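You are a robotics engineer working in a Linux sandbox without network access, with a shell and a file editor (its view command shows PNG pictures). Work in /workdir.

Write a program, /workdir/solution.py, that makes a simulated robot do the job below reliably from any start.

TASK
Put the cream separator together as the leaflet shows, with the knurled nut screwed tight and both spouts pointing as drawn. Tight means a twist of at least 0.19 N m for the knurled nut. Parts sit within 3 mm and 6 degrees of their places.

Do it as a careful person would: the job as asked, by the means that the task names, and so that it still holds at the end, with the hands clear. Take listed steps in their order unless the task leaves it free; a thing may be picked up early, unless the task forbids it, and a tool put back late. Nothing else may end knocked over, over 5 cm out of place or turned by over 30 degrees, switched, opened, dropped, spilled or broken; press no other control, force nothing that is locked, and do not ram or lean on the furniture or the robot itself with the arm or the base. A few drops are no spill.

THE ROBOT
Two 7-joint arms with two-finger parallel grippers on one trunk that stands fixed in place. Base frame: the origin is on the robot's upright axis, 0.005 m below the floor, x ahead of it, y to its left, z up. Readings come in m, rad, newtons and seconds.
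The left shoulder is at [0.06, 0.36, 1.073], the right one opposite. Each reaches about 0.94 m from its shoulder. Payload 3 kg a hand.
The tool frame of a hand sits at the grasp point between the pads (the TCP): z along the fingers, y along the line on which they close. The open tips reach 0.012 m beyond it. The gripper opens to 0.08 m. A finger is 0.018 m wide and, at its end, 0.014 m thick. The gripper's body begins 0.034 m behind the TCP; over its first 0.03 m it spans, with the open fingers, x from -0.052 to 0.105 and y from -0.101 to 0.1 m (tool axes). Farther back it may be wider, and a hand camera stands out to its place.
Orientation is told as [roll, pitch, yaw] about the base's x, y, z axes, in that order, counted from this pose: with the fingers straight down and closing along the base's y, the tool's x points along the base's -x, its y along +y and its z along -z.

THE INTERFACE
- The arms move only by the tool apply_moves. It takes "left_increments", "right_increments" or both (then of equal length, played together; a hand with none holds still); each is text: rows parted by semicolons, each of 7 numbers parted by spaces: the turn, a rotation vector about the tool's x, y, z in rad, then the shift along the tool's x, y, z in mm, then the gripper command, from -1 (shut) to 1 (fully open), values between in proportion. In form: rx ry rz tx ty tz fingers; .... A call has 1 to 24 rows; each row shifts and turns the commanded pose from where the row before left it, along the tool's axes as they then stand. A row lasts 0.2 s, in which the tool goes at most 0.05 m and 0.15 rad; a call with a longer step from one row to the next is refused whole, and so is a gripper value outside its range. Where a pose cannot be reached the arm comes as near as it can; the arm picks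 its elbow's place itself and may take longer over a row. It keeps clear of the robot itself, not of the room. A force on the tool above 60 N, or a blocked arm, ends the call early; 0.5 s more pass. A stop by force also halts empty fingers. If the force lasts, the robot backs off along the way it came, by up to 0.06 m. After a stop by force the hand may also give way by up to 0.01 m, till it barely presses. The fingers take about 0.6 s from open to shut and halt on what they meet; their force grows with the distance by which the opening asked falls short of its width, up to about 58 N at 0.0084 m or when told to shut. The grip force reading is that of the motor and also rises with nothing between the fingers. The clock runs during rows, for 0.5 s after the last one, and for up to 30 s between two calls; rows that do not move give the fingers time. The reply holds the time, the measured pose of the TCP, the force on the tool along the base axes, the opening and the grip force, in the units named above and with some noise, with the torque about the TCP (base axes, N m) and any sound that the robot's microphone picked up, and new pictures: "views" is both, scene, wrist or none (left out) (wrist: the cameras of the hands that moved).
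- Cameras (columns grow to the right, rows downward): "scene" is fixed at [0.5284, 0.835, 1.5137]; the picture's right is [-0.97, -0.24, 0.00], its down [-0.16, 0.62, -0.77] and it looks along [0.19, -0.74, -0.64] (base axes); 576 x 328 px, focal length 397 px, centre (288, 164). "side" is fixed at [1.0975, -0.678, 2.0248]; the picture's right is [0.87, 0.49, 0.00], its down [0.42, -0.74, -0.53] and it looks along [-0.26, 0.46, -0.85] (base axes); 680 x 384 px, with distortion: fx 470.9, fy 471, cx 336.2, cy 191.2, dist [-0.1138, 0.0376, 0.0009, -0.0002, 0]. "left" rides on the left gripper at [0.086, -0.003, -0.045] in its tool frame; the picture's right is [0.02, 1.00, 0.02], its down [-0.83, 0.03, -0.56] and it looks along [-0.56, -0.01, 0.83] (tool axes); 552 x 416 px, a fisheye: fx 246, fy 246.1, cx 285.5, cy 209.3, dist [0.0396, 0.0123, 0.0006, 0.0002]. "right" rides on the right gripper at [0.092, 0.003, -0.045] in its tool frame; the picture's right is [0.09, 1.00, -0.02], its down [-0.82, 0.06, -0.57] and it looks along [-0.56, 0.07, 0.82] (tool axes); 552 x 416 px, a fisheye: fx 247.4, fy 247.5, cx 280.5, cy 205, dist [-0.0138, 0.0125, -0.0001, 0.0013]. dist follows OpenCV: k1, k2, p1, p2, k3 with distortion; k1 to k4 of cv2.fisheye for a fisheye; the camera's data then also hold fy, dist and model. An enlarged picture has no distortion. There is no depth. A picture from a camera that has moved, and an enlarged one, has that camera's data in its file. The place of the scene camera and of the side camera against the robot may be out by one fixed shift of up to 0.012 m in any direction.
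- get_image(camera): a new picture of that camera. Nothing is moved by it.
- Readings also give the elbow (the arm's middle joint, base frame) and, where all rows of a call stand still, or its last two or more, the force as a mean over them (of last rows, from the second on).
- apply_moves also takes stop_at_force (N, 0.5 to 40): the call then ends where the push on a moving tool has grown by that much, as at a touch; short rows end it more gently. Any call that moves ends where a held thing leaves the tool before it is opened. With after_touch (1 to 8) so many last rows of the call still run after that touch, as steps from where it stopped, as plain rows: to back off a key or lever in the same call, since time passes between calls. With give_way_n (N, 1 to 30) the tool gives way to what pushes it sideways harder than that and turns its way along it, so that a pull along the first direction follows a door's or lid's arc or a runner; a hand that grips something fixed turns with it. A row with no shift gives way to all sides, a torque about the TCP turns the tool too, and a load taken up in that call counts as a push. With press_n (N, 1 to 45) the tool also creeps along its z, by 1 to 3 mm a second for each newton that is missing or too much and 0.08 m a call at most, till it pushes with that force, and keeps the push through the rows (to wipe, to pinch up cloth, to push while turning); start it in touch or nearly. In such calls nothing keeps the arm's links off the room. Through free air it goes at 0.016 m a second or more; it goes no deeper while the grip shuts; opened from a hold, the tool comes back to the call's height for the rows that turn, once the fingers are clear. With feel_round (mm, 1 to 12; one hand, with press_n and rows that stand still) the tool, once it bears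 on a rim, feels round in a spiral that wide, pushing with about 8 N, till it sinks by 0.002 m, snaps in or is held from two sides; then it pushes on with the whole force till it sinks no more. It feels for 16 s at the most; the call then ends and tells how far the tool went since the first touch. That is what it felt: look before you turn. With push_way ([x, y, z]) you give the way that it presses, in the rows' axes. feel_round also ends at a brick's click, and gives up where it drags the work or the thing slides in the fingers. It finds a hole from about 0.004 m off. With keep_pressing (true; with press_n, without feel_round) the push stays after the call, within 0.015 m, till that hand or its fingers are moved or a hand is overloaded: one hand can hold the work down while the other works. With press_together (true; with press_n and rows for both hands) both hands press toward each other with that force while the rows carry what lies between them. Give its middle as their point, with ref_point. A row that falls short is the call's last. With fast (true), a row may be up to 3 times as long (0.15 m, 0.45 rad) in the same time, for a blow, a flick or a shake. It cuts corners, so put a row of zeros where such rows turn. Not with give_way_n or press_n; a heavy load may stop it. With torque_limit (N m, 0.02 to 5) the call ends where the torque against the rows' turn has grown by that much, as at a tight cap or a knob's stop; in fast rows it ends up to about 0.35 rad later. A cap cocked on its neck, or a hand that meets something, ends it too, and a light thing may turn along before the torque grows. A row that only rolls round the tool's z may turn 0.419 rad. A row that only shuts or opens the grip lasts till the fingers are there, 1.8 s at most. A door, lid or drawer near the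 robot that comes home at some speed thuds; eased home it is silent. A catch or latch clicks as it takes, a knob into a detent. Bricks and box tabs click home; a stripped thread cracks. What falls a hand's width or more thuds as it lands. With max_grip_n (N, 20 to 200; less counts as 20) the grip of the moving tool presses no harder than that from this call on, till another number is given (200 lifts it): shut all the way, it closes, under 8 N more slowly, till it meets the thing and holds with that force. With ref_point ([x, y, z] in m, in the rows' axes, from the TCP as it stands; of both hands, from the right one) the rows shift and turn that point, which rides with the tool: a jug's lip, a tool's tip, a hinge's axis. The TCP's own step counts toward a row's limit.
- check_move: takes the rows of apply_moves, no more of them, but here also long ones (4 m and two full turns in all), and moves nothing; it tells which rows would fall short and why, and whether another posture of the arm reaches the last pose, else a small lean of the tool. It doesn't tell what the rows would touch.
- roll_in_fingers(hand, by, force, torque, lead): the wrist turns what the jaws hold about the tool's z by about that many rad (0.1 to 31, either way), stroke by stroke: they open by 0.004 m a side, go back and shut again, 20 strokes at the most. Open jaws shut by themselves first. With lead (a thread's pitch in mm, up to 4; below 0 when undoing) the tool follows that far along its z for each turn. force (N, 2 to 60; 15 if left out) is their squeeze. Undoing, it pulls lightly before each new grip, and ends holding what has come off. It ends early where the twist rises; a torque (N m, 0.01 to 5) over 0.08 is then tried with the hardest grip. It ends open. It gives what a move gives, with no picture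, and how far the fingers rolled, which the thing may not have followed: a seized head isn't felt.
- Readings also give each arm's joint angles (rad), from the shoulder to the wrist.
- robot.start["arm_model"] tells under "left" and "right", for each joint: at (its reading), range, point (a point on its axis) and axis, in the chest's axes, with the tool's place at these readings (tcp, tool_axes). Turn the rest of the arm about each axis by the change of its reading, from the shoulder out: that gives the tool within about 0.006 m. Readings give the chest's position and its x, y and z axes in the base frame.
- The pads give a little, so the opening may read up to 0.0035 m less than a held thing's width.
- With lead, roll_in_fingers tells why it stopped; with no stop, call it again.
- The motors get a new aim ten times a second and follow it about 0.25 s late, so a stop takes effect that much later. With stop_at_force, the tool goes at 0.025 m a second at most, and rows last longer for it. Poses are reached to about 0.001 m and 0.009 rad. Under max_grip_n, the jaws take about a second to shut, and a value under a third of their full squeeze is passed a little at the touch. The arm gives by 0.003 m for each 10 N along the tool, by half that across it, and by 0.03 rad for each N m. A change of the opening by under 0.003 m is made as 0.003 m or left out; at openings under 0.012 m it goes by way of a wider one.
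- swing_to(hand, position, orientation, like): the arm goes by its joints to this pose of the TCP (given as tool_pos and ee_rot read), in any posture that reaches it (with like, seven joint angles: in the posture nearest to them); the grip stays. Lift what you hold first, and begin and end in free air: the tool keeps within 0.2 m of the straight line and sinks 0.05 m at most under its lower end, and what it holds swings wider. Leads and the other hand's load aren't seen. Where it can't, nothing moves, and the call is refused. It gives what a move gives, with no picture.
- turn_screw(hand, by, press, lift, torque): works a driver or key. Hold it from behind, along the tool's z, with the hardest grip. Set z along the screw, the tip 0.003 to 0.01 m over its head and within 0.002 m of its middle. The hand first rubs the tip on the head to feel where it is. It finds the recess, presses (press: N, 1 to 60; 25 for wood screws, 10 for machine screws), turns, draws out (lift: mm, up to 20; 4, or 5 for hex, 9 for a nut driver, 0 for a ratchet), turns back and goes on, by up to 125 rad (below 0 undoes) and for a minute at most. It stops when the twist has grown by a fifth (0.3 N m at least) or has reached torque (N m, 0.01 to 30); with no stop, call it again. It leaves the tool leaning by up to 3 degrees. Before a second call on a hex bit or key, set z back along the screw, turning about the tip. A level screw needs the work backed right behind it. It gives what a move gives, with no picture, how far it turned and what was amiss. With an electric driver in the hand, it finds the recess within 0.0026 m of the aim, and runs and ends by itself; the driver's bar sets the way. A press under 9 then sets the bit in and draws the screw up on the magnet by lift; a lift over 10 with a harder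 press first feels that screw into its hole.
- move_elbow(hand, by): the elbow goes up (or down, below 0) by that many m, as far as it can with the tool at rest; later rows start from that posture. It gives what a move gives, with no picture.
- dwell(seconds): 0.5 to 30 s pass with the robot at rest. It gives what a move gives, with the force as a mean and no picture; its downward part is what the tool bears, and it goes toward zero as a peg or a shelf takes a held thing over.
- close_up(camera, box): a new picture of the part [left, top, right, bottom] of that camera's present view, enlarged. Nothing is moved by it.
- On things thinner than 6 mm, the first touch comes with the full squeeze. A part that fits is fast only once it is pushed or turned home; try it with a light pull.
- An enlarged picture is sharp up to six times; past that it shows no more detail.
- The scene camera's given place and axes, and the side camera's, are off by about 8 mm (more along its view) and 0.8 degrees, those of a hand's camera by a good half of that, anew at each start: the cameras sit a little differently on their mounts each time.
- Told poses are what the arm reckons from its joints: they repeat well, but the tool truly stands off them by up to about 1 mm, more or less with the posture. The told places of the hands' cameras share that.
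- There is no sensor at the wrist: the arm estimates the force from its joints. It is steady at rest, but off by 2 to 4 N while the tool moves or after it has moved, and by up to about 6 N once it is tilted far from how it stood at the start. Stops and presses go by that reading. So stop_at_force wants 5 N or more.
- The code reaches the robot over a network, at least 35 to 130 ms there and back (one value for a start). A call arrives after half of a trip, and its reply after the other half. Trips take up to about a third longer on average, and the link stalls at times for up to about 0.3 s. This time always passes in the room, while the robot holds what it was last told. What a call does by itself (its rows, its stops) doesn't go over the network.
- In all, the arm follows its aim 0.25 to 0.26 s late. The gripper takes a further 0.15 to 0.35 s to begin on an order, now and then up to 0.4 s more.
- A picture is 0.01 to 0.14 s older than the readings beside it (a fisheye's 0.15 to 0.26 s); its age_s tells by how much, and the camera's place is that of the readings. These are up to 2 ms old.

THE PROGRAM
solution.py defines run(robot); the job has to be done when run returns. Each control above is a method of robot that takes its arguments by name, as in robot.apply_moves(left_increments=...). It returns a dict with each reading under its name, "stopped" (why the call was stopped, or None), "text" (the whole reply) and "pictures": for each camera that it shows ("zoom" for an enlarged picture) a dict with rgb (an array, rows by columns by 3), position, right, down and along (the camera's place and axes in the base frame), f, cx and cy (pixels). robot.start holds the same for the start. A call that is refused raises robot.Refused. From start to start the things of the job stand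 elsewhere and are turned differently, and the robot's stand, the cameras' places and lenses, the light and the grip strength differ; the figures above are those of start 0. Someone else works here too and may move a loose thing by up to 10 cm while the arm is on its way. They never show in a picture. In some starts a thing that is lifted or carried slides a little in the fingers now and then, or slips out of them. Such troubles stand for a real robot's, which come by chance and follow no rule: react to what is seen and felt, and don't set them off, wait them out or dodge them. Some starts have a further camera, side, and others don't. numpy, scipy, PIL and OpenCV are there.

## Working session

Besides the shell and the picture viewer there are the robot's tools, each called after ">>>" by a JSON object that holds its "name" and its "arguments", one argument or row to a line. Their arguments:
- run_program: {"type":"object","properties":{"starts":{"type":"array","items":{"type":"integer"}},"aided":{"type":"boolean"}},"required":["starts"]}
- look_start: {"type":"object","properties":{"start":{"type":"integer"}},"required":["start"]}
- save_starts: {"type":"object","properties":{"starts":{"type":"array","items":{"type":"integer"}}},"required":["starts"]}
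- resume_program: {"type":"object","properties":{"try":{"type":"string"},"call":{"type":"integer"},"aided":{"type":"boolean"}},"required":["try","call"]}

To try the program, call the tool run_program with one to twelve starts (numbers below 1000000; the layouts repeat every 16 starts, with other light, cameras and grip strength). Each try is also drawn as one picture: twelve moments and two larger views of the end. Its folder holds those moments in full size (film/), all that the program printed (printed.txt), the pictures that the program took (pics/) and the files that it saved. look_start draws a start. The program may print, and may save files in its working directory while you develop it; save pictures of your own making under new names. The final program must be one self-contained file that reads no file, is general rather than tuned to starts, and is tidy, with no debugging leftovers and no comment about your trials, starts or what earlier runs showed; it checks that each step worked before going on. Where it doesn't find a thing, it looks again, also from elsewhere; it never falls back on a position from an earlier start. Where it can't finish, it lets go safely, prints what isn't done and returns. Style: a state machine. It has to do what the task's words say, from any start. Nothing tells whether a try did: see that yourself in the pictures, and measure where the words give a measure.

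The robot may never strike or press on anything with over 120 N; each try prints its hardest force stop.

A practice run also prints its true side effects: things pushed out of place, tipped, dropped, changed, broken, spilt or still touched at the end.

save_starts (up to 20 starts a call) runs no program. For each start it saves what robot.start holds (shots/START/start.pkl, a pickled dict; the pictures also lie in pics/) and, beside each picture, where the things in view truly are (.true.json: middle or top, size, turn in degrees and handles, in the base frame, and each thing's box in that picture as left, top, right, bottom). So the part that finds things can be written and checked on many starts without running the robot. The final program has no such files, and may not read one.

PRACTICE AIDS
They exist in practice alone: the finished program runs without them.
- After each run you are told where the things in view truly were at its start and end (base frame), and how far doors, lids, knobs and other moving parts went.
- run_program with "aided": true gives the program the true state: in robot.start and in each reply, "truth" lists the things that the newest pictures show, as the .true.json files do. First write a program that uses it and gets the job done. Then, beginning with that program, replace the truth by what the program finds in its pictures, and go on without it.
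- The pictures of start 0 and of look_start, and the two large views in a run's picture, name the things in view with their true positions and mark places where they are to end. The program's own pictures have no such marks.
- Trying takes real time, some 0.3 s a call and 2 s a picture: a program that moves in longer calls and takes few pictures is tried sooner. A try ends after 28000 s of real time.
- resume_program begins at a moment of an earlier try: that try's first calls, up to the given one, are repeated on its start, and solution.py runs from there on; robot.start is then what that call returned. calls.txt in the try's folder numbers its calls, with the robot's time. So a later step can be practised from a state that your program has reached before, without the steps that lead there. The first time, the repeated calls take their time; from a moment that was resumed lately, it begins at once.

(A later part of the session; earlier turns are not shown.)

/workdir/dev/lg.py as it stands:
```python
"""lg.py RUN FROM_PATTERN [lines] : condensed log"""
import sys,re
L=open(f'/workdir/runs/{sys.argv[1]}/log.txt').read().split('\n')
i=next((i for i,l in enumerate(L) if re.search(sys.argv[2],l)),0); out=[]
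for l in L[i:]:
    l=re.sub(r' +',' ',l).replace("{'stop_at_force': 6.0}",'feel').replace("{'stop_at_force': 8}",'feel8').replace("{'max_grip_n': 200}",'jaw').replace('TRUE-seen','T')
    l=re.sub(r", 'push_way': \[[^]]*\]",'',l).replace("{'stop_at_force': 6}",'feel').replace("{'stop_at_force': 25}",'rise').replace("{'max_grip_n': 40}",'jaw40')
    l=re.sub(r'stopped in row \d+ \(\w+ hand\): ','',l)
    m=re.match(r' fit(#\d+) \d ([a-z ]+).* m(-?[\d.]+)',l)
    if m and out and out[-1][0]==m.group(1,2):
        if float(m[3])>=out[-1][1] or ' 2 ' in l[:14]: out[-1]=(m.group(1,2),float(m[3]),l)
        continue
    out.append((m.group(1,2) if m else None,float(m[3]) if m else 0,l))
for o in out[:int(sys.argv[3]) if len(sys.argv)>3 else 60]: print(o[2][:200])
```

```bash
cd /workdir/dev && cat src/40_hand.py && grep -n "RING" -A8 src/20_shapes.py | head -40
```

```text
# ---------------------------------------------------------------------------------------------
# Moving
# ---------------------------------------------------------------------------------------------

class Setback(Exception):
    """A step didn't work out."""


class OutOfSight(Setback):
    """The hand can't bring its camera to bear on a place."""


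ARM_SPAN = 0.714                    # shoulder to wrist, just short of a stretched elbow
WRIST_BACK, WRIST_ASIDE = 0.207, 0.088      # the wrist's place, from the TCP
ARM_GIVE = 0.0003                   # for each newton, at the least
REST_POSTURE = [-0.4, -0.5, 0.0, 2.3, 0.0, 1.3, -0.4]
WIDE_OPEN = 0.08
PICTURE_AGE = 0.4                   # the arm has to stand still this long before a picture


def lean_and_yaw(tool):
    """Splits a tool pose into a turn about the upright and the lean that follows it."""
    axis = np.cross(-UP, tool[:3, 2])
    lean = unit(axis) * np.arctan2(np.linalg.norm(axis), -tool[2, 2])
    return lean, heading_of(turn(*-lean) @ tool @ FINGERS_DOWN)


def tool_pose(place, yaw=0.0, pitch=0.0):
    return standing(place, yaw) @ turn(y=pitch) @ FINGERS_DOWN


class Hand:
    def __init__(self, robot, side):
        self.robot, self.side = robot, side
        self.outward = 1 if side == "left" else -1
        self.read(robot.start)
        self.aim, self.jaw = self.pose, WIDE_OPEN
        self.lens = robot.start["pictures"][side]
        self.told_mount = self.mount = inverse(self.pose) @ camera_pose(self.lens)
        model = robot.start["arm_model"][side]
        self.shoulder = np.add(robot.start["chest position"], model["point"][0])
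        self.twist_range = np.sort(np.sign(model["axis"][6][2]) * np.array(model["range"][6]))
        self.rest = tool_pose((0.42, 0.52 * self.outward, 1.17))
        self.base = None            # the separator's base, as this arm measures it

    def read(self, reply):
        self.reply = reply
        self.pose = shift(*reply[f"{self.side}_tool_pos"])
        self.pose[:3, :3] = Rotation.from_euler("xyz", reply[f"{self.side}_ee_rot"]).as_matrix()
        self.pose = self.pose @ FINGERS_DOWN
        self.opening = reply[f"{self.side}_opening"]
        self.force = np.array(reply[f"{self.side}_wrist_force"])
        self.squeezing = self.opening > 0.0007 and reply[f"{self.side}_grip_force"] > 8
        self.wound_up = abs(reply[f"{self.side}_joint angles"][2]) > 0.9
        return reply

    def bearing(self, place):
        return np.arctan2(place[1] - self.shoulder[1], place[0] - self.shoulder[0])

    def twist(self, tool):
        """About how far the last joint is turned at a pose."""
        middle = self.twist_range.mean()
        return middle + wrapped(lean_and_yaw(tool)[1] - self.bearing(place_of(tool)) - middle)

    def spare_reach(self, tool):
        x, y, z = apply(inverse(tool), self.shoulder)
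        return ARM_SPAN - np.hypot(np.hypot(x, y) - WRIST_ASIDE, z + WRIST_BACK)

    def drawn_in(self, tool):
        """The pose, shifted toward the shoulder if the arm is too short for it."""
        short = 1.2 * min(0.0, self.spare_reach(tool))
        return shift(*apply(turn(z=self.bearing(place_of(tool))), (short, 0, 0))) @ tool

    def strain(self, tool):
        """0 for an easy pose, rising toward the arm's limits, and infinite beyond them."""
        reach = self.spare_reach(tool)
        twist = np.ptp(self.twist_range) / 2 - abs(self.twist(tool) - self.twist_range.mean()) - 0.2
        if reach < 0 or twist < 0:
            return np.inf
        return max(0, 1 - reach / 0.02) ** 2 + 0.5 * max(0, 1 - twist / 0.3)

    def way_to(self, goal):
        """Poses from here to the goal, turning the way that the last joint allows."""
        ends = [np.r_[place_of(tool), lean_and_yaw(tool)[0],
                      self.twist(tool) + self.bearing(place_of(tool))] for tool in (self.aim, goal)]
        change = ends[1] - ends[0]
        count = int(max(np.linalg.norm(change[:2]) / 0.025, np.linalg.norm(change[3:]) / 0.12)) + 2
        return [shift(*at[:3]) @ turn(*at[3:6]) @ turn(z=at[6]) @ FINGERS_DOWN
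                for at in np.linspace(*ends, count)]

    def move(self, *goals, pace=0.045, spin=0.14, **options):
        """Goes through the poses in straight lines. Tells whether it did so without a stop."""
        poses = [self.aim]
        for goal in goals:
            start, step = poses[-1], inverse(poses[-1]) @ goal
            count = int(max(np.linalg.norm(place_of(step)) / pace,
                            np.linalg.norm(turn_of(step)) / spin)) + 1
            poses += [between(start, goal, (i + 1) / count) for i in range(count)]
        for first in range(0, len(poses) - 1, 24):
            leg = poses[first:first + 25]
            rows = [[*turn_of(step), *place_of(step) / MM, 2 * self.jaw / WIDE_OPEN - 1]
                    for step in (inverse(a) @ b for a, b in zip(leg, leg[1:]))]
            text = "; ".join(" ".join(f"{value:.5f}" for value in row) for row in rows)
            self.read(self.robot.apply_moves(**{f"{self.side}_increments": text}, **options))
            if self.reply["stopped"] or "out of reach" in self.reply["text"]:
                self.aim = self.nearest_on(leg)
                return False
            self.aim = leg[-1]
        return True

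    def unwind(self):
        """Long travel turns the first and third joints against each other; this turns them back."""
        self.read(self.robot.swing_to(hand=self.side, position=place_of(self.rest).tolist(),
                                      orientation=[0.0, 0.0, 0.0], like=REST_POSTURE))
        self.aim = self.pose if self.reply["stopped"] else self.rest

    def nearest_on(self, poses):
        """Where along the poses a stopped move has left the commanded pose."""
        def gap(pose):
            miss = inverse(pose) @ self.pose
            return np.hypot(np.linalg.norm(place_of(miss)), 0.1 * np.linalg.norm(turn_of(miss)))

        nearest = min((between(a, b, share) for a, b in zip(poses, poses[1:])
                       for share in np.linspace(0, 1, 21)), key=gap)
        return nearest if gap(nearest) < 0.004 else self.pose

    def settle(self, goal, point=(0, 0, 0), within=0.35 * MM, side=None):
        """Moves in free air till a point of the tool is where the goal pose has it.

        The joints stick in very short moves, so each try takes a run-up from above and aside.
        """
        if side is None:
            side = apply(turn(z=self.bearing(place_of(goal))), (0, 1, 0))
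        run_up = shift(*0.004 * (side + UP)) @ goal
        for share in (1.0, 0.7, 0.7, 0.7, 0.0):
            if not self.move(run_up, run_up, goal, pace=0.02) and self.reply["stopped"]:
                raise Setback(f"the {self.side} arm was stopped on its way")
            error = apply(self.pose, point) - apply(goal, point)
            twist = turn_of(self.pose @ inverse(goal))
            twist *= abs(twist) > 0.007
            if np.linalg.norm(error * (1, 1, 0.5)) < within and not twist.any():
                break
            self.aim = nudged(self.aim, share * np.r_[error, twist], apply(goal, point))

    def feel_to(self, goal, force=6.0, pace=0.004):
        """Goes to the goal gently. Tells whether it got there without touching anything."""
        return self.move(goal, pace=pace, stop_at_force=force)

    def feel_round(self):
        """Presses down lightly and goes round in a small spiral, till the held part sinks."""
        down = (self.aim[:3, :3].T @ -UP).tolist()
        self.move(*[self.aim] * 8, press_n=10, push_way=down, feel_round=3)
        self.ease()

    def push_down(self, force, most):
        """Pushes in short steps, till the force is reached or the tool has sunk by the most."""
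        lowest = self.pose[2, 3] - most
        for _ in range(40):
            moved = self.move(shift(z=-0.002) @ self.aim)
            if not moved or self.force[2] > force or self.pose[2, 3] < lowest:
                break
        self.ease()

    def ease(self):
        """Takes a downward push off without lifting the tool."""
        for _ in range(6):
            if self.force[2] > 4:
                self.move(shift(z=ARM_GIVE * self.force[2]) @ self.aim)
        self.aim = self.pose

    def coax(self, point, place):
        """Edges a point of the tool sideways till it is over the place, or till it is resisted."""
        for _ in range(8):
            miss = (place - apply(self.pose, point))[:2]
            if np.linalg.norm(miss) < 0.5 * MM or np.linalg.norm(self.force[:2]) > 10:
                break
            self.move(shift(*0.7 * miss) @ self.aim)

    def rise(self, by):
        return self.feel_to(shift(z=by) @ self.aim, 25, 0.005)

    def set_jaw(self, opening, **options):
        self.jaw = float(np.clip(opening, 0, WIDE_OPEN))
        self.move(self.aim, **options)

    def viewpoint(self, target, distance, yaw, pitch, aside):
        """The tool pose from which the camera has the target that far ahead and aside."""
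        tool = tool_pose((0, 0, 0), yaw, pitch)
        return shift(*(target - apply(tool @ self.mount, (aside, 0, distance)))) @ tool

    def look(self, target=None, radius=None):
        """A picture: the whole view, or an enlarged one of a ball round the target."""
        time.sleep(PICTURE_AGE)
        if target is None:
            picture = self.robot.get_image(camera=self.side)["pictures"][self.side]
        else:
            seen = apply(inverse(self.pose @ self.mount), target)
            half = max(42, self.lens["f"] * np.arctan2(radius, np.linalg.norm(seen)))
            size = np.array(self.lens["rgb"].shape[1::-1])
            centre = np.clip(lens_pixels(self.lens, seen), half, size - half)
            box = [int(edge) for edge in (*(centre - half), *(centre + half))]
            picture = self.robot.close_up(camera=self.side, box=box)["pictures"]["zoom"]
        tool = camera_pose(picture) @ inverse(self.told_mount)
        return View(picture, tool, self.mount, self.opening)

    def hull(self, opening, spacing=(0.015, 0.012, 0.04)):
        """Points on the underside and the sides of the hand, in the tool frame."""
        camera = place_of(self.told_mount)
        boxes = finger_boxes(opening) + [
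            ((-0.032, -0.035, -0.105), (0.06, 0.035, -0.078)),
            ((-0.053, -0.017, -0.08), (-0.03, 0.017, -0.044)),
            (camera + (-0.016, -0.015, -0.035), camera + (0.026, 0.015, 0.004)),
            ((-0.06, -0.09, -0.2), (0.06, 0.09, -0.105))]
        return np.vstack([grid(*map(np.linspace, low, high, (np.subtract(high, low) // spacing).astype(int) + 2))
                          for low, high in boxes])

    def forearm(self, tool):
        """Points under the wrist and the forearm, in the base frame."""
        toward = unit(apply(inverse(tool), self.shoulder) * (1, 1, 0))
        wrist = apply(tool, toward * WRIST_ASIDE - UP * WRIST_BACK)
        frame = standing(wrist, self.bearing(wrist)) @ turn(y=0.2)
        return apply(frame, grid(np.arange(-0.2, 0.05, 0.04), (-0.07, 0, 0.07), (-0.06,)))

    def room(self, tool, opening, obstacles):
        """The arm's least gap to the obstacles; the fingertips may come right down on one."""
        hull = np.minimum(self.hull(opening), (1, 1, TIP - 0.008))
        return clearance(np.vstack([apply(tool, hull), self.forearm(tool)]), obstacles)


def columns(body):
    """Upright columns that cover a body, as rows of x, y, radius and the height of the top."""
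    shape = body.shape
    if tilt_of(body.pose) > 0.3:
        return [[*body.middle[:2], body.extent, body.top]]
    spots = [(0, r, z) for r, z in shape.profile
             if not any(r2 >= r and z2 >= z and (r2, z2) != (r, z) for r2, z2 in shape.profile)]
    for low, high in shape.boxes:
        top = high[2] if shape is PLUG else high[2] + 10
        spots += [(x, high[1] + 2, top) for x in np.linspace(low[0] + 6, high[0] - 6, 5)]
    return [[*apply(body.drawing, (x, 0, z))[:2], r * body.size, apply(body.drawing, (x, 0, z))[2]]
            for x, r, z in spots]


def gaps(points, obstacles):
    """For each point and column: how far the point is beside it, and how far above it."""
    beside = np.hypot(points[:, None, 0] - obstacles[:, 0], points[:, None, 1] - obstacles[:, 1])
    return beside - obstacles[:, 2], points[:, None, 2] - obstacles[:, 3]


def clearance(points, obstacles):
    return np.maximum(*gaps(points, obstacles)).min()


def clear_of(points, bodies, gap=0.003):
    """Whether the points can be come at from above, past the bodies."""
    return all(clearance(points, np.array(columns(body))) > gap for body in bodies)


208:BASE, BOWL, RING, DISC, TOP_DISC, HOOD, NUT, MILK, CREAM, CHAMBER, FLOAT, TANK, PLUG = make_shapes()
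209-BOLTS = Shape("bolt heads", "grey", BASE.profile, [circle(4.6, 7, y=y) for y in (-77, 77)], (30, 66),
210-              period=np.pi)
211-PLAN = Shape("leaflet's view from above", "red", [(0, 0), (86.5, 0), (0, 0.1)],
212-             [circle(86.5, 0), circle(81.5, 0),
213-              *(line((x, 0, 0), (x, y, 0)) for x in (-6.7, 6.7) for y in (-20, 20))],
214-             (3, 0), period=np.pi)
215-
216-
```

```bash
cd /workdir/dev && cat src/30_vision.py | sed -n 150,436p; grep -n "rubber ring" -B1 -A4 src/20_shapes.py; cat xq.py; cat build.py
```

```text
def rate(view, points, tangents, blur):
    """How well each of many outlines matches the picture."""
    scores = view.agreement(*view.project_edges(points, tangents), max(1, round(blur)))
    return scores.sum(1) / max(points.shape[1], 20)


def search(view, guesses, span, others=(), axes=np.eye(3)):
    """The best match among the guessed bodies, each shifted by up to span along two axes."""
    pixel = view.pixel_size(guesses[0].middle)
    step = max(span / 14, 1.5 * pixel)
    best = guesses[0].at(guesses[0].pose, -1.0)
    for body in guesses:
        points, tangents = outline(view, body, others)
        moved = np.zeros(3)
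        for reach, stride, skip in ((span, step, 2), (2 * step, max(step / 4, pixel), 1)):
            shifts = moved + grid(steps(reach, stride), steps(reach, stride)) @ axes.T
            ratings = rate(view, points[::skip] + shifts[:, None], tangents[::skip],
                           0.7 * stride / pixel)
            moved = shifts[ratings.argmax()]
        if ratings.max() > best.match:
            best = body.at(shift(*moved) @ body.pose, ratings.max())
    return best


def pair_edges(view, body, window, others=()):
    """Points of the body's drawing with the edge pixels found for them, and the edges' normals."""
    points, tangents = outline(view, body, others)
    pixels, normals = view.project_edges(points, tangents)
    found, pixels = view.nearest_edges(pixels, normals, window)
    return apply(inverse(body.drawing), points[found]), pixels[found], normals[found]


def misfit(view, eye, body, pairs):
    points, pixels, normals = pairs
    shown = lens_pixels(view.picture, apply(inverse(eye) @ body.drawing, points))
    return ((shown - pixels) * normals).sum(1)


def solve(errors, values, leeway, tolerances=(2.0, 1.0, 0.7)):
    """Robust least squares on errors in pixels; each value is expected within its leeway of 0."""
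    leeway = np.asarray(leeway, float)
    free = np.flatnonzero(leeway)
    values = np.array(values, float)
    for tolerance in tolerances:
        now = errors(values)
        slopes = np.stack([(errors(values + 1e-6 * np.eye(len(values))[i]) - now) / 1e-6
                           for i in free], 1) * leeway[free]
        weights = 0.3 / (1 + (now / tolerance) ** 2)
        normal = slopes.T @ (slopes * weights[:, None]) + np.eye(len(free))
        pull = slopes.T @ (now * weights) + values[free] / leeway[free]
        values[free] -= np.linalg.solve(normal, pull) * leeway[free]
    return values


def match_of(views, body, others=()):
    scores = np.concatenate([view.agreement(*view.project_edges(*outline(view, body, others)), 1)
                             for view in views])
    return scores.sum() / max(len(scores), 25)


def refine(views, body, leeway, others=(), windows=(4, 2.5, 2), frame=None):
    """Fits a body's pose to the views; leeway limits its shift and turn along the frame's axes."""
    def posed(values):
        return body.at(moved_in(shift(*body.middle) if frame is None else frame, body.pose, values))

    def errors(values):
        return np.concatenate([misfit(view, view.eye, posed(values), pairs)
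                               for view, pairs in zip(views, paired)])

    leeway = np.array(leeway, float)
    leeway[5] *= body.shape.period > 0 or leeway[3] > 0
    change = np.zeros(6)
    for window in windows:
        paired = [pair_edges(view, posed(change), window, others) for view in views]
        change = solve(errors, change, leeway)
    return body.at(posed(change).pose, match_of(views, posed(change), others))


def swarm(view, body, leeway, frame, others, draws):
    """The best few of many random poses round the body's, drawn ever more narrowly."""
    points, tangents = outline(view, body, others)
    points, tangents = apply(inverse(frame), points[::2]), tangents[::2] @ frame[:3, :3]
    moves = np.zeros((1, 6))
    for spread, blur, keep in ((1.2, 1.2, 40), (0.4, 0.8, 20), (0.15, 0.5, 10), (0.06, 0.3, 5)):
        count = 4000 // len(moves)
        scatter = draws.laplace(size=(len(moves), count, 6)) * np.linspace(0, 1, count)[:, None] ** 0.3
        moves = (moves[:, None] + spread * scatter * leeway).reshape(-1, 6)
        turns = Rotation.from_rotvec(-moves[:, 3:]).as_matrix()
        ratings = rate(view, apply(frame, points @ turns + moves[:, None, :3]),
                       tangents @ turns @ frame[:3, :3].T, blur * MM / view.pixel_size(body.middle))
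        ranking = np.argsort(0.005 * abs(moves / leeway).sum(1) - ratings)
        if count < len(moves):
            ranking = ranking[np.sort(np.unique(ranking // count, return_index=True)[1])]
        moves = moves[ranking[:keep]]
    return [body.at(moved_in(frame, body.pose, move)) for move in moves]


def hunt(view, body, leeway, frame, others=()):
    """Finds a body that may be shifted and turned any way, by about leeway in the frame."""
    draws = np.random.default_rng(0)
    for widening in (1, 2, 1):
        guesses = [body] + swarm(view, body, np.multiply(leeway, widening), frame, others, draws)
        body = best_of([refine([view], guess, leeway, others, (3, 2), frame) for guess in guesses], -1)
        if body.match > 0.7:
            break
    return body


HELD_ACROSS = (0.0012, 0.0003, 0.0025, 0.01, 0.08, 0.01)
HELD_BY_WALL = (0.0015, 0.0005, 0.002, 0.025, 0.05, 0.06)
NEAR_ITS_SEAT = (0.0025, 0.0025, 0.003, 0.05, 0.05, 0.08)
ON_ITS_AXIS = (0.0005, 0.0005, 0.0005, 0, 0, 0.1)
ON_ITS_LEVEL = (0.01, 0.01, 0, 0, 0, 0.1)
UPRIGHT = (0.01, 0.01, 0.01, 0, 0, 0.1)
ANY_WAY = (0.01, 0.01, 0.01, 0.15, 0.15, 0.15)


def on_level(view, body, level):
    """The body moved along the line of sight till its foot is at that height."""
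    sight = body.middle - place_of(view.eye)
    return body.at(shift(*sight * (level - body.pose[2, 3]) / sight[2]) @ body.pose, body.match)


def best_of(bodies, least):
    """The body that matches best, or None where none matches that well."""
    return max((body for body in bodies if body.match > least), key=lambda body: body.match, default=None)


def stands_free(body, others, shifts=np.zeros((1, 3))):
    """At which of the shifts the body isn't in the very place of another one."""
    free = np.ones(len(shifts), bool)
    for other in others:
        offsets = body.middle + shifts - other.middle
        free &= np.hypot(offsets[:, 0], offsets[:, 1]) > 0.9 * max(body.radius, other.radius)
    return free


def colour_share(view, body, shifts):
    """How much of the body's face has its colour, at each of many shifts."""
    face = circle(*body.shape.face)[:, :3]
    face = apply(body.drawing, face[::len(face) // 8])
    return sample(view.colours[body.shape.colour], view.pixels(face + shifts[:, None])).mean((1, 2))


def has_its_colour(view, body):
    """Bare metal passes in any case, as it mirrors what is round it."""
    return body.shape.colour == "grey" or colour_share(view, body, np.zeros((1, 3)))[0] > 0.25


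def spun(body, angles):
    return [body.at(body.pose @ turn(z=angle)) for angle in angles]


def upright(body):
    """The ways in which a standing body may be turned, as far as they look different."""
    return spun(body, np.arange(0, np.pi, 0.2) if body.shape is PLUG else [0.0])


def tumbled(body, step=0.26):
    """The body turned about its middle to lie every way."""
    most = np.pi / 2 if body.shape in (RING, NUT) else np.pi    # these two have like faces
    to_foot = shift(z=-body.shape.height * body.size / 2)
    return [body.at(standing(body.middle, way) @ turn(x=tilt) @ to_foot)
            for tilt in np.linspace(0, most, round(most / step) + 1)
            for way in np.linspace(0, 2 * np.pi, int(2 * np.pi * np.sin(tilt) / step) + 1, False)]


def candidates(view, guesses, span, count, others=(), leeway=ON_ITS_LEVEL):
    """The places within span of the guessed bodies where the picture looks most like one."""
    step = 2.5 * view.pixel_size(guesses[0].middle)
    shifts = grid(steps(span, step), steps(span, step))
    cells = np.floor(shifts[:, :2] / 0.12) @ [1, 1000]
    ratings = np.zeros((len(guesses), len(shifts)), np.float32)
    for row, guess in enumerate(guesses):
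        coloured = (colour_share(view, guess, shifts) > 0.55) & stands_free(guess, others, shifts)
        for cell in np.unique(cells[coloured]):
            inside = coloured & (cells == cell)
            centre = shifts[inside].mean(0)
            points, tangents = outline(view, guess.at(shift(*centre) @ guess.pose))
            skip = len(points) // 70 + 1
            ratings[row, inside] = rate(view, points[::skip] + shifts[inside, None] - centre,
                                        tangents[::skip], 2)
    found = []
    while len(found) < count and ratings.max() > 0.25:
        row, column = np.unravel_index(ratings.argmax(), ratings.shape)
        ratings[:, np.linalg.norm(shifts - shifts[column], axis=1) < 0.015] = 0
        guess = guesses[row].at(shift(*shifts[column]) @ guesses[row].pose)
        guess = search(view, [guess], 3 * step, others)
        if guess.shape.period > np.pi:
            guess = best_heading([view], guess, np.pi)
        found.append(refine([view], guess, leeway, others, (2.5, 2)))
    return found


def new_things(view, before, body, known):
    """The places, on the body's level, where something of its colour has come into the picture."""
    corners = body.middle + grid((-0.1, 0.1), (-0.1, 0.1))
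    then, now = (np.float32(picture.pixels(corners)) for picture in (before, view))
    stress_hue, slack = np.float32(2.5 * np.eye(3) - 0.5), np.ones((7, 7))
    old, new = before.tones @ stress_hue, view.tones @ stress_hue
    old = cv2.warpPerspective(old, cv2.getPerspectiveTransform(then, now), new.shape[1::-1],
                              new.copy(), borderMode=cv2.BORDER_TRANSPARENT)
    old += np.median(new - old)
    change = np.maximum(new - cv2.dilate(old, slack), cv2.erode(old, slack) - new).max(2)
    mask = np.uint8((change > 0.3) * view.colours[body.shape.colour])
    for other in known:
        covered = cv2.convexHull(np.int32(view.pixels(apply(other.pose, 1.05 * other.hull))))
        cv2.fillConvexPoly(mask, covered, 0)
    mask = cv2.morphologyEx(mask, cv2.MORPH_OPEN, np.ones((3, 3)))
    count, blobs = cv2.connectedComponents(cv2.dilate(mask, slack, iterations=2))
    to_level = cv2.getPerspectiveTransform(now, np.float32(corners[:, :2]))
    places = []
    for blob in range(1, count):
        pixels = np.float32(np.argwhere(blobs * mask == blob)[:, ::-1])
        centre, radius = cv2.minEnclosingCircle(cv2.perspectiveTransform(pixels[None], to_level))
        if 0.45 < radius / body.extent < 2.2:
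            places.append(np.array([*centre, body.middle[2]]))
    return places


def locate(views, guesses, others=()):
    """The best fit to two views among the guessed bodies, which may be off in any direction."""
    fits = []
    for first, second in (views, views[::-1]):
        found = [search(first, [guess], 0.025, axes=first.eye[:3, :3]) for guess in guesses]
        for body in sorted(found, key=lambda body: -body.match)[:6]:
            body = refine([first], body, ANY_WAY, others, (8, 5, 3))
            sight = unit(body.middle - place_of(first.eye))
            axes = np.stack([sight, 0.2 * np.cross(sight, second.eye[:3, 2]), sight], 1)
            body = search(second, [body], 0.035, others, axes)
            if body.shape.period > np.pi:
                body = best_heading(views, body, np.pi)
            fits.append(refine(views, body, ANY_WAY, others, (8, 5, 3, 2)))
    return best_of(fits, -1)


def best_heading(views, body, span):
    """The body turned about its axis till what stands out of it matches best."""
    samples = body.shape.samples
    samples = samples[np.hypot(samples[:, 0], samples[:, 1]) > body.shape.radius + 1]

    def rating(guess):
        points, tangents = apply(guess.drawing, samples[:, :3]), samples[:, 3:6] @ guess.pose[:3, :3].T
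        total = 0.0
        for view in views:
            pixels, normals = view.project_edges(points, tangents)
            total += view.agreement(pixels, normals, 2).mean()
            total += sample(view.colours[body.shape.colour], pixels).mean()
        return total

    return max(spun(body, steps(span, 0.015)), key=rating)


def drawn_direction(view, plan, colour):
    """The heading of the spout of that colour in the leaflet's view from above, or None."""
    points = np.vstack([apply(turn(z=0.011 * radius), circle(radius, 0)[:, :3]) for radius in range(94, 118)])
    weights = sample(view.colours[colour], view.pixels(apply(plan.drawing, points)))[:, 0]
    x, y, _ = weights @ unit(points)
    if 0.015 < weights.mean() < 0.06 and np.hypot(x, y) > 0.98 * weights.sum():
        return np.arctan2(y, x)
    return None


def calibrate(sightings, mount, base):
    """Finds the camera's true seat on the hand, and the base's place and size with it.

    Each sighting is a view, with the base or the fingers as fitted to that view alone. Gives the
    mount, the base and the remaining error in pixels.
    """
    def model(values):
        fitted = Body(BASE, shift(*values[6:9]) @ base.pose, base.size * (1 + values[9]))
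        return mount @ shift(*values[:3]) @ turn(*values[3:6]), fitted

    def errors(values):
        seat, fitted = model(values)
        return np.concatenate([
            misfit(view, view.tool @ seat, fitted if seen.shape is BASE else seen.at(view.tool), pairs)
            for (view, seen), pairs in zip(sightings, paired)])

    paired = [pair_edges(view, seen, 2) for view, seen in sightings]
    leeway = [0.003] * 3 + [0.005] * 3 + [0.01] * 3 + [0.05]
    values = solve(errors, np.zeros(10), leeway, (50, 10, 3, 3, 2))
    return *model(values), np.median(abs(errors(values)))


152-              (19, 14), [Hold(37, 20), lying(29, 20), upturned(12, 66)], rim=(29.9, 17.4)),
153:        Shape("rubber ring", "red", [(25, 0), (29.4, 0), (29.4, 3.6), (25, 3.6)],
154-              [circle(25, 3.6), circle(29.4, 3.6), circle(25, 0), circle(29.4, 0)],
155-              (27.2, 3.6), [Hold(-1.5, 4.4, 26.6)]),
156-        Shape("cone disc", "grey",
157-              [(22.3, 0), (24, 0), (24, 3), (14, 16), (10.4, 16), (10.4, 12.3), (14, 12.3)],

def experiment(job, spy):
    hand, grip = job.hand, job.grip
    def ring():
        hand.look(apply(hand.pose, (0, 0, 0.012)), 0.03)
        return next(t for t in spy.last if t['name'] == 'rubber ring')
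    c0 = None
    for up in (0, 0.5, 1.0):
      for o, g in ((1.6, 200), (1.25, 200), (0, 20), (0, 200), (1.6, 20)):
        hand.settle(grip.over(job.part, 0.004), within=0.6 * MM)
        t = ring(); c = np.array(t['centre']); c0 = c if c0 is None else c0
        tool = shift(*(c - c0)[:2]) @ grip.tool
        if up: hand.settle(shift(z=(1.3 + up) * MM) @ tool)
        else: hand.feel_to(tool, 8, 0.005)
        z = hand.pose[2, 3] - c[2]; at = hand.aim
        hand.set_jaw(o * MM, max_grip_n=g); a = '%.1f/%.1f' % (hand.opening * 1e3, hand.reply[hand.side + '_grip_force'])
        hand.rise(0.01); b = '%.1f/%.1f' % (hand.opening * 1e3, hand.reply[hand.side + '_grip_force'])
        t2 = ring()
        log('X', spy.n, up, o, g, 'z%.1f' % (z * 1e3), a, b, 'rose %.0f' % (1e3 * (t2['top_z'] - t['top_z'])), (c - c0) * 1e3)
        hand.move(shift(z=0.002) @ at)
        hand.set_jaw(grip.opening, max_grip_n=200)
"""build.py [final] [stop=EXPR] [resume=RUNDIR:CALL] [exp=FILE] [verbose]"""
import sys,glob,pickle,base64
A=dict((a.split('=',1)+[1])[:2] for a in sys.argv[1:])
s=''.join(open(f).read() for f in sorted(glob.glob('/workdir/dev/src/*.py')))
if 'final' not in A:
    res=None
    if 'resume' in A:
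        d,n=A['resume'].split(':'); res=base64.b64encode(pickle.load(open(f'/workdir/runs/{d}/snaps.pkl','rb'))[int(n)]).decode()
    s+=f"\nSTOP={A.get('stop')!r}\nSKIP={A.get('skip')!r}\nRESUME={res!r}\nVERBOSE={'verbose' in A}\n"+open('/workdir/dev/debug.py').read()
    if 'exp' in A: s+=open(A['exp']).read()
compile(s,'solution.py','exec'); open('/workdir/solution.py','w').write(s)
```

```bash
cd /workdir/dev && python3 lg.py 073_start82 'X ' 30 | cut -c1-170; python3 lg.py 074_start82 'X ' 30 | cut -c1-170; cat debug.py; cat t30.py
```

```text
X down o 17.2 f 0.1 Fz 3.8 centre in tool [ 0. -27.7 11.1]
 #147 jaw [ 702.9 -154.3 779.5] F [0.0, -1.7, 5.2] Tz 0.07 o 0.002 0.0 
X shut 1.6 o 2.0 f 0.0 Fz 5.2 
X wait o 2.0 f 0.0 Fz 5.2 
 #149 rise [ 701.9 -154.8 827.1] F [0.4, -0.9, -0.7] Tz 0.13 o 0.0011 0.0 
X up o 1.1 f 0.0 Fz -0.7 centre in tool [ 0.2 -27.7 59.2]
X later o 1.1 f 0.0 Fz -0.7 centre in tool [ 0.3 -27.7 59.2]
 #153 feel8 [ 702.7 -154.3 780. ] F [2.2, -1.4, 3.8] Tz 0.2 o 0.0011 0.0 
 #154 jaw [ 702.5 -155. 779. ] F [1.1, -0.7, 2.7] Tz 0.16 o 0.0169 0.0 
 #155 rise [ 701.9 -154.6 797.9] F [0.5, -1.3, 0.7] Tz 0.13 o 0.0172 0.0 
 fit#157 1 rubber ring [ 700.4 -123.7 767.2] h0.0 t0.0 m0.37 T [-0.4 0.7 -1.1] yaw None tilt None z 0.769
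 fit#159 1 rubber ring [ 702.1 -123.9 767.1] h0.0 t0.0 m0.34 T [-2.1 0.9 -1.1] yaw None tilt None z 0.769
X the rubber ring is no longer where it was
 #161 feel8 [ 702.2 -154.9 778.8] F [-0.4, -1.1, 3.3] Tz 0.12 o 0.0172 0.0 
X down o 17.2 f 0.0 Fz 3.3 centre in tool [ -0.8 -31.9 10.9]
 #163 jaw [ 702.4 -154.9 779.1] F [0.4, -1.6, 4.1] Tz 0.1 o 0.0 31.3 
X shut 1.1 o 0.0 f 31.3 Fz 4.1 
X wait o 0.0 f 30.9 Fz 4.1 
 #165 rise [ 702.5 -154.4 827.6] F [0.5, -1.6, 0.3] Tz 0.01 o 0.0 30.8 
X up o 0.0 f 30.8 Fz 0.3 centre in tool [ -2.6 -22.5 26.6]
X later o 0.0 f 29.1 Fz 0.4 centre in tool [ -2.5 -22.6 26.5]
 #169 feel8 [ 702.7 -154.8 779.6] F [-0.7, -1.1, 4.8] Tz 0.05 o 0.0 29.3 
 #170 jaw [ 702.8 -154.6 779. ] F [0.1, -1.0, 5.4] Tz 0.03 o 0.0169 0.2 
 #171 rise [ 702.3 -154.6 798.2] F [1.4, -1.8, -0.5] Tz 0.14 o 0.0169 0.0 
 fit#173 1 rubber ring [ 698.5 -123.7 766.4] h0.0 t0.0 m0.39 T [ 0.5 0.7 -0.3] yaw None tilt None z 0.769
 fit#175 2 rubber ring [ 700. -123.6 766.8] h0.0 t0.0 m0.34 T [-1. 0.6 -0.7] yaw None tilt None z 0.769
 #177 feel8 [ 701.7 -152.2 778.9] F [-1.0, -0.4, 3.5] Tz 0.12 o 0.0169 0.1 
X down o 16.9 f 0.1 Fz 3.5 centre in tool [ -1.4 -29.3 10.9]
 #179 jaw [ 701.6 -151.9 778.9] F [1.5, 0.5, 3.7] Tz 0.14 o 0.0 32.3 
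X shut 0.6 o 0.0 f 32.3 Fz 3.7 
X 148 0 1.6 200 z10.8 2.2/0.4 2.2/0.0 rose 13 [0. 0. 0.]
 #150 jaw [ 702.5 -154.2 779.5] F [0.7, -0.3, 0.8] Tz 0.1 o 0.0172 0.0 
 #153 feel8 [ 701.7 -149.4 778.8] F [1.5, -2.4, 3.7] Tz 0.12 o 0.0172 0.1 
 #154 jaw [ 702.1 -149.4 778.8] F [0.9, -3.2, 6.9] Tz 0.17 o 0.0 27.6 
 #155 rise [ 702. -149.3 786.8] F [1.3, -0.5, 0.5] Tz 0.07 o 0.0 28.0 
X 156 0 1.25 200 z6.8 0.0/27.6 0.0/28.0 rose 2 [-1. 6. 4.]
 #158 jaw [ 701.6 -148.6 779. ] F [0.6, -0.9, 0.9] Tz 0.06 o 0.0169 0.1 
 #161 feel8 [ 695.2 -146.1 778.7] F [1.6, -4.0, 5.0] Tz 0.04 o 0.0165 0.0 
 #162 {'max_grip_n': 20} [ 694.3 -144. 778.8] F [0.4, 0.3, 4.3] Tz -0.01 o 0.0 18.9 
 #163 rise [ 693.7 -145.5 786.7] F [1.4, -0.9, 0.2] Tz -0.06 o 0.0 18.8 
X 164 0 0 20 z12.7 0.0/18.9 0.0/18.8 rose 7 [-9. 10. -2.]
 #166 jaw [ 693.9 -144.8 779.2] F [1.3, 0.0, 0.8] Tz 0.06 o 0.0169 0.1 
 #169 feel8 [ 689.8 -144.8 778.7] F [4.1, -1.9, 3.4] Tz -0.01 o 0.0167 0.2 
 #170 jaw [ 688.7 -142.8 778.9] F [0.7, 1.3, 4.7] Tz -0.01 o 0.0 31.1 
 #171 rise [ 688.7 -144.5 787.1] F [0.8, -2.1, -0.1] Tz 0.01 o 0.0 30.7 
X 172 0 0 200 z13.7 0.0/31.1 0.0/30.7 rose 9 [-14. 11. -3.]
 #174 jaw [ 689.1 -144.6 778.7] F [0.7, -0.7, 0.1] Tz 0.03 o 0.0169 0.0 
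 #178 feel8 [ 682.7 -149.4 778.7] F [4.1, -2.0, 3.4] Tz 0.07 o 0.0172 0.5 
 #179 {'max_grip_n': 20} [ 681.7 -149.6 778.8] F [0.6, -1.6, 4.3] Tz 0.0 o 0.0024 0.0 
 #180 rise [ 681. -149. 786.9] F [0.1, -0.1, 0.4] Tz -0.04 o 0.0015 0.4 
X 181 0 1.6 20 z16.7 2.4/0.0 1.5/0.4 rose 5 [-21. 6. -6.]
 #183 jaw [ 681. -149.3 779.1] F [0.8, 0.3, 1.3] Tz 0.06 o 0.0167 0.0 
 #192 jaw [ 680.1 -150.7 779.7] F [0.0, -0.6, 1.2] Tz 0.14 o 0.0018 1.0 
 #193 rise [ 680.7 -151.3 789.4] F [0.0, -1.4, -0.4] Tz 0.07 o 0.0018 1.1 
X 194 0.5 1.6 200 z17.4 1.8/1.0 1.8/1.1 rose 8 [-22. 4. -6.]
 #196 jaw [ 680.2 -150.7 781.7] F [0.9, -0.5, 0.1] Tz 0.13 o 0.0167 0.1 
 #204 jaw [ 680.4 -151.6 779.8] F [0.8, -1.7, 2.9] Tz -0.01 o 0.0 26.6 
 #205 rise [ 680. -151.7 788.9] F [0.6, -0.3, 0.7] Tz 0.05 o 0.0 26.2 
X 206 0.5 1.25 200 z17.8 0.0/26.6 0.0/26.2 rose 12 [-22. 3. -6.]
 #208 jaw [ 680.2 -151.8 781.2] F [0.7, -1.0, 0.5] Tz 0.11 o 0.0169 0.0 


# ======================= development layer =======================
import pickle, time, traceback
np.set_printoptions(suppress=True, precision=1, linewidth=200)
LOG = []; JOINTS = []
def log(*a): LOG.append(' '.join(str(x) for x in a))
class Spy:
    def __init__(s, robot): s.r = robot; s.start = robot.start; s.Refused = robot.Refused; s.n = 0; s.truth = list(robot.start.get('truth') or []); s.last = []; s.clock = 0
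    def __getattr__(s, name):
        def call(**kw):
            s.n += 1
            r = getattr(s.r, name)(**kw)
            s.clock = r.get('clock', s.clock)
            if 'left_joint angles' in r: JOINTS.append([s.n, *r['left_joint angles'], *r['right_joint angles'], *r['left_tool_pos'], *r['right_tool_pos']])
            if r.get('pictures'): s.last = r.get('truth') or []
            extra = [l for l in r['text'].split('\n') if not l.startswith(('clock', 'left_', 'right_', 'chest', 'left joints', 'right joints')) and 'of its own' not in l and 'stops so far' not in l and l.strip()]
            side = kw.get('hand') or ('left' if 'left_increments' in kw else 'right' if 'right_increments' in kw else None)
            opts = {k: v for k, v in kw.items() if 'increments' not in k}
            if side and (extra or opts or VERBOSE):
                log('      #%d %s' % (s.n, name if name != 'apply_moves' else ''), opts, np.array(r[side + '_tool_pos']) * 1e3, 'F', r[side + '_wrist_force'], 'Tz', r[side + '_torque'][2], 'o', r[side + '_opening'], r[side + '_grip_force'],
                    ' | '.join(extra).replace('the force on the tool changed by as much as was asked; the commanded pose now lies on the row\'s line, as far along as the tool got', 'touch'))
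            elif extra and name == 'dwell': log('      #%d dwell' % s.n, extra)
            return r
        return call
def desc(b): return '%s %s h%.1f t%.1f m%.2f' % (b.shape.name, place_of(b.pose) * 1e3, np.degrees(heading_of(b.pose)), np.degrees(tilt_of(b.pose)), b.match)
def true(spy, b):
    c = [t for t in spy.last if t['name'] == b.shape.name]
    if not c: return ''
    t = min(c, key=lambda t: np.linalg.norm(np.array(t['centre']) - b.middle)); C = np.array(t['centre'])
    if 'spout' in t['name']: C = C - 33.8 * b.size * np.array([np.cos(np.radians(t['yaw'])), np.sin(np.radians(t['yaw'])), b.pose[2, 0]])
    return 'TRUE-seen %s yaw %s tilt %s z %s' % ((C - b.middle) * 1e3, t.get('yaw'), t.get('tilt'), t.get('foot_top_z', t.get('top_z')))
VIEWS = []; SNAPS = {}; CUR = {}
_look = Hand.look
def look(self, *a, **k):
    v = _look(self, *a, **k); job = CUR['job']
    v.rec = dict(n=self.robot.n, picture=dict(v.picture, rgb=None), tool=v.tool, mount=self.mount, opening=self.opening, side=self.side, state=CUR['state'], truth=self.robot.last, size=job.size, table=job.table, fits=[],
                 built=[(b.shape.name, b.pose.copy()) for b in job.built], part=job.part and (job.part.shape.name, job.part.pose.copy()), held=job.grip and job.grip.held.copy())
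    VIEWS.append(v.rec); return v
Hand.look = look
_refine = refine
def refine(views, body, leeway, others=(), *a, **k):
    b = _refine(views, body, leeway, others, *a, **k)
    for v in views:
        if hasattr(v, 'rec'): v.rec['fits'].append((b.shape.name, b.pose.copy(), b.size, b.match, [(o.shape.name, o.pose.copy()) for o in others]))
    if not CUR.get('quiet') and CUR['state'] not in ('survey', 'find_base', 'look_for', 'measure_base') and (CUR['state'] != 'read_leaflet' or a and len(a[0]) == 4): log('    fit#%d' % CUR['job'].robot.n, len(views), desc(b), true(CUR['job'].robot, b))
    return b
_hunt = hunt
def hunt(view, body, leeway, frame, others=()):
    CUR['quiet'] = 1; b = _hunt(view, body, leeway, frame, others); CUR['quiet'] = 0
    view.rec['fits'][-6:] = [(b.shape.name, b.pose.copy(), b.size, b.match, [(o.shape.name, o.pose.copy()) for o in others])]
    log('    fit#%d' % CUR['job'].robot.n, 1, desc(b), true(CUR['job'].robot, b)); return b
_locate = locate
def locate(views, guesses, others=()):
    CUR['quiet'] = 1; b = _locate(views, guesses, others); CUR['quiet'] = 0
    for v in views: v.rec['fits'] = [(b.shape.name, b.pose.copy(), b.size, b.match, [])]
    log('    locate#%d' % CUR['job'].robot.n, len(guesses), 'first %.2f' % guesses[0].match, desc(b), true(CUR['job'].robot, b)); return b
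_cal = calibrate
def calibrate(sightings, mount, base):
    m, b, e = _cal(sightings, mount, base)
    log('    cal', place_of(inverse(mount) @ m) * 1e3, turn_of(inverse(mount) @ m) * 1e3, place_of(b.pose) * 1e3, 's %.4f err %.2f' % (b.size * 1e3, e), np.array([100 * x.match for _, x in sightings], int)); return m, b, e
ALL = {s.name: s for s in globals().copy().values() if isinstance(s, Shape)}
class P(pickle.Pickler):
    def persistent_id(s, o):
        if isinstance(o, Shape): return ('shape', o.name)
        if isinstance(o, Step): return ('step', STEPS.index(o))
        if isinstance(o, Spy): return ('spy', 0)
        if isinstance(o, np.ndarray) and o.size > 50000: return ('arr', o.shape)
def run(robot):
    import io, base64
    spy = Spy(robot); t0 = time.time()
    if RESUME:
        class U(pickle.Unpickler):
            def persistent_load(s, k): return ALL[k[1]] if k[0] == 'shape' else STEPS[k[1]] if k[0] == 'step' else spy if k[0] == 'spy' else np.zeros(k[1], np.uint8) if k[0] == 'arr' else globals()[k[1]]
        job, name, spy.n = U(io.BytesIO(base64.b64decode(RESUME))).load()
    else:
        job = Assembly(spy); name = None
        T = {t['name']: t for t in spy.truth}
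        if 'drying board' in T: log('true scale %.3f table %.3f' % (T['drying board']['size'][0] / .3, T['drying board']['foot_top_z'][0]))
    CUR['job'] = job; CUR['name'] = name
    adv = Assembly.advance
    class P2(P):
        def persistent_id(s, o): return ('cls', o.__name__) if isinstance(o, type) and globals().get(o.__name__) is o else P.persistent_id(s, o)
    def dump(self, name):
        f = io.BytesIO(); P2(f).dump((self, name, spy.n)); SNAPS.setdefault(spy.n, f.getvalue())
    CUR['dump'] = dump
    def advance(self, state):
        CUR['state'] = state.__name__
        if SKIP and state.__name__ == 'choose': self.todo = [s for s in self.todo if s.shape not in eval(SKIP)]
        dump(self, state.__name__)
        if STOP and eval(STOP, globals(), dict(job=self, state=state.__name__, done=len(STEPS) - len(self.todo))): return None
        open('log.txt', 'w').write('\n'.join(LOG) + '\n'); import resource
        log('@%d t%.0f r%.0f/%dMB %s %s %s' % (spy.n, spy.clock, time.time() - t0, resource.getrusage(0).ru_maxrss / 1e3, state.__name__, self.todo[0].shape.name if self.todo else '', self.hand.side))
        nxt = adv(self, state)
        if state.__name__ == 'read_leaflet': log('    drawn', np.degrees(list(self.drawn.values())))
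        if state.__name__ == 'look_for' and self.part: log('    ', desc(self.part), true(spy, self.part))
        if state.__name__ == 'survey':
            spy.last, keep = spy.truth, spy.last
            for b in self.loose: log('    ', desc(b), true(spy, b))
        if state.__name__ == 'find_base' and self.built: log('    ', desc(self.built[0]), self.size)
        if state.__name__ == 'measure_base': log('    heading %.1f' % np.degrees(self.heading))
        if state.__name__ == 'choose' and self.grip and self.todo and self.part and nxt == self.approach:
            g = self.grip; l, y = lean_and_yaw(g.tool)
            log('    grip', self.part.shape.name, g.hand.side, 'yaw %.0f lean %.2f reach %.3f room %.3f' % (np.degrees(y), np.linalg.norm(l), g.hand.spare_reach(g.tool), g.hand.room(g.tool, g.opening, self.obstacles(self.part)[1:])))
        if state.__name__ == 'take': CUR['held'] = self.grip.held.copy()
        if state.__name__ == 'line_up' and 'held' in CUR:
            log('    in hand: shift', (place_of(self.grip.held) - place_of(CUR['held'])) * 1e3, 'turn', np.degrees(turn_of(self.grip.held @ inverse(CUR['held']))))
        return nxt
    Assembly.advance = advance
    import builtins
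    globals()['print'] = lambda *a, **k: (log('PRINT', *a), builtins.print(*a, **k))
    try:
        if 'experiment' in globals(): CUR['state'] = 'exp'; experiment(job, spy)
        elif name:
            state = getattr(job, name)
            while state: state = job.advance(state)
        else: job.run()
    except Exception: log(traceback.format_exc()); builtins.print(traceback.format_exc()[-700:])
    builtins.print('done %d, real %.0f s' % (len(STEPS) - len(job.todo), time.time() - t0))
    open('log.txt', 'w').write('\n'.join(LOG) + '\n'); pickle.dump(VIEWS, open('views.pkl', 'wb')); pickle.dump(SNAPS, open('snaps.pkl', 'wb')); pickle.dump(JOINTS, open('joints.pkl', 'wb'))
import glob,re,sys
for f in sorted(glob.glob('/workdir/runs/0*/log.txt')):
    run=f.split('/')[3]
    if int(run[:3]) not in eval(sys.argv[1]): continue
    t=open(f).read(); out=[]; st=None
    full=max([float(x) for x in re.findall(r' o [\d.]+ ([\d.]+)',t)]+[0])
    for l in t.split('\n'):
        if l.startswith('@'):
            st=l.split()[3] if 'rubber ring' in l else None
            if st in('take','tuck_ring','look_for'): out.append(st.upper())
        elif st in('take','lay_ring'):
            m=re.search(r"\{'(\w+)': ([\d.]+)\}.* o ([\d.]+) ([\d.]+)",l)
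            if m and float(m[3])<0.005: out.append('%s%.1f/%s'%(st[0],float(m[3])*1e3,m[4]))
        if st and 'PRINT' in l: out.append('!'+l.split()[1]+('left' if 'left the tool' in l else ''))
    print(run[:3],run[9:],'%.0f'%full,*out[:16])
```

```bash
cd /workdir/dev && python3 t30.py 'range(40,73)' | awk 'NF>3' | cut -c1-150
```

```text
047 27 46 TAKE t1.8/2.6 t1.8/2.6 l1.8/2.6
047 28 42 TAKE t2.1/5.6 t2.1/5.0 l2.1/5.2
047 29 46 TAKE t1.8/2.6 t1.5/1.0 l1.5/0.9
047 31 44 TAKE t2.1/0.0 t2.1/0.3 l2.1/0.0 !check: LOOK_FOR !approach: LOOK_FOR !approach: !approach: LOOK_FOR !approach: LOOK_FOR !approach: !approach
047 32 54 TAKE t0.0/50.0 !take: LOOK_FOR !look_for: LOOK_FOR !look_for: LOOK_FOR TAKE t2.5/2.7 t2.2/3.8 !take: l2.2/4.0
047 33 52 TAKE t1.8/2.2 t1.8/2.0 l1.8/2.1
047 34 50 TAKE t2.0/0.2 t2.0/0.8 l2.0/0.6
047 35 54 TAKE t2.3/4.1 t2.3/3.8 l2.3/3.4
047 36 53 TAKE t2.0/4.9 t2.0/5.7 l2.0/5.5
047 37 55 TAKE t2.0/6.2 t2.0/6.0 l2.0/5.5
047 38 67 TAKE t0.0/59.8 !take: LOOK_FOR !look_for: LOOK_FOR TAKE t2.2/1.9 t2.0/3.8 l2.0/4.2
051 29 46 TAKE t1.5/3.4 t1.5/2.2 l1.2/1.5
052 30 39 TAKE t1.6/3.5 t1.4/3.3 l1.4/2.8 TUCK_RING TUCK_RING TUCK_RING
052 31 44 TAKE t1.8/3.8 t1.6/2.7 l1.3/3.0
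052 34 51 TAKE t1.6/4.2 t1.6/3.9 l1.6/2.6
052 38 66 TAKE t1.8/7.3 t1.8/6.8 l1.8/6.5
052 39 51 TAKE t2.2/4.4 t2.2/4.4 l2.2/4.4
052 40 62 TAKE t1.7/3.0 t1.7/3.1 !carry: l1.7/2.5
052 41 43 TAKE t2.3/4.5 t2.3/4.3 l2.3/4.4
052 42 39 TAKE t1.6/3.7 t1.6/4.0 l1.6/3.8
054 44 36 TAKE t2.2/4.0 t2.2/3.9 !DROP !carry: l0.0/27.8 !check: LOOK_FOR !look_for: LOOK_FOR TAKE t1.9/0.0 t1.9/0.0 l1.9/0.1 !check: LOOK_FOR
054 45 41 TAKE t1.6/1.9 t1.6/2.0 !DROP !carry: l0.0/28.2 !check: LOOK_FOR !look_for: LOOK_FOR !look_for: LOOK_FOR !look_for: LOOK_FOR !look_for: LOOK_
056 49 32 TAKE t0.0/26.9 t1.8/1.3 l1.8/2.1
056 50 50 TAKE t2.0/0.1 t2.0/0.1 l2.2/0.1 TUCK_RING TUCK_RING
056 51 63 TAKE t1.8/6.3 t1.8/6.4 l1.8/6.5
056 52 39 TAKE t2.3/3.3 t2.3/2.9 l2.3/2.8
056 53 68 TAKE t1.9/3.6 t2.0/4.2 l2.0/4.6
056 54 45 TAKE t0.0/42.5 t2.0/1.4 l2.0/2.9
056 55 35 TAKE t0.3/34.6 t2.4/2.8 l2.4/2.1
059 55 36 TAKE t0.0/34.6 t1.9/4.0 l1.9/4.0
059 57 59 TAKE t0.0/48.7 t2.2/4.5 l2.2/3.7
059 58 44 TAKE t1.8/3.0 t1.8/3.3 l1.7/3.5
059 59 54 TAKE t0.0/42.5 t1.6/2.1 l1.6/2.6
059 60 63 TAKE t0.0/58.6 t2.1/4.0 l2.1/4.3
059 62 58 TAKE t2.0/1.9 t1.8/1.2 l1.8/0.9
059 63 31 TAKE t2.0/2.7 t1.8/1.1 l1.8/0.8
059 64 46 TAKE t2.1/6.5 t2.1/6.2 l2.1/6.4
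059 65 54 TAKE t1.8/3.3 t1.8/3.3 l1.8/3.0 TUCK_RING !tuck_ring: LOOK_FOR
059 66 53 TAKE t2.0/2.7 t1.8/2.5 l1.8/1.9
059 67 59 TAKE t0.0/56.0 t2.1/5.1 l2.1/4.6
063 61 37 TAKE t2.0/0.1 t2.0/0.5 l1.5/2.4 !check: LOOK_FOR TAKE t1.5/0.6 t1.5/1.2 l1.5/0.8
065 68 58 TAKE t1.4/0.8 t1.6/2.6 l1.6/2.4
065 69 35 TAKE t2.3/4.2 t2.1/3.9 l2.1/3.3
065 70 66 TAKE t0.0/56.8 t1.9/4.4 l1.9/5.0
065 71 33 TAKE t2.5/5.2 t2.2/4.4 l2.2/4.3
065 72 60 TAKE t1.9/0.0 t1.5/2.5 l1.5/1.6
065 73 40 TAKE !take: LOOK_FOR TAKE !take: LOOK_FOR TAKE t2.4/3.5 t2.4/3.7 l2.4/3.5
065 74 56 TAKE t1.8/2.2 t1.8/1.8 l1.8/2.6
065 75 66 TAKE t1.7/5.0 t1.5/4.5 l1.5/4.7
072 76 35 TAKE t2.1/4.2 t2.1/4.0 l2.1/4.5
072 77 37 TAKE t1.9/0.1 t1.9/0.0 l1.9/0.0 !check: LOOK_FOR TAKE t1.3/0.1 t1.3/0.0 l1.3/0.1 !check: LOOK_FOR TAKE !take: LOOK_FOR TAKE
072 78 44 TAKE t0.0/37.0 t1.6/1.1 l1.6/1.4
072 79 34 TAKE t1.9/0.0 t1.5/1.0 l1.5/0.8
072 80 32 TAKE t0.0/32.0 t2.6/3.0 l2.6/3.3
072 81 45 TAKE t1.8/2.4 t1.8/2.6 l1.8/2.8
072 82 34 TAKE t2.0/0.0 t2.0/0.2 l2.2/0.2 !check: LOOK_FOR !look_for: LOOK_FOR !look_for: LOOK_FOR !look_for: LOOK_FOR !look_for: LOOK_FOR !look_for: 
072 83 56 TAKE t2.0/5.5 t1.9/6.4 l1.9/5.4
```

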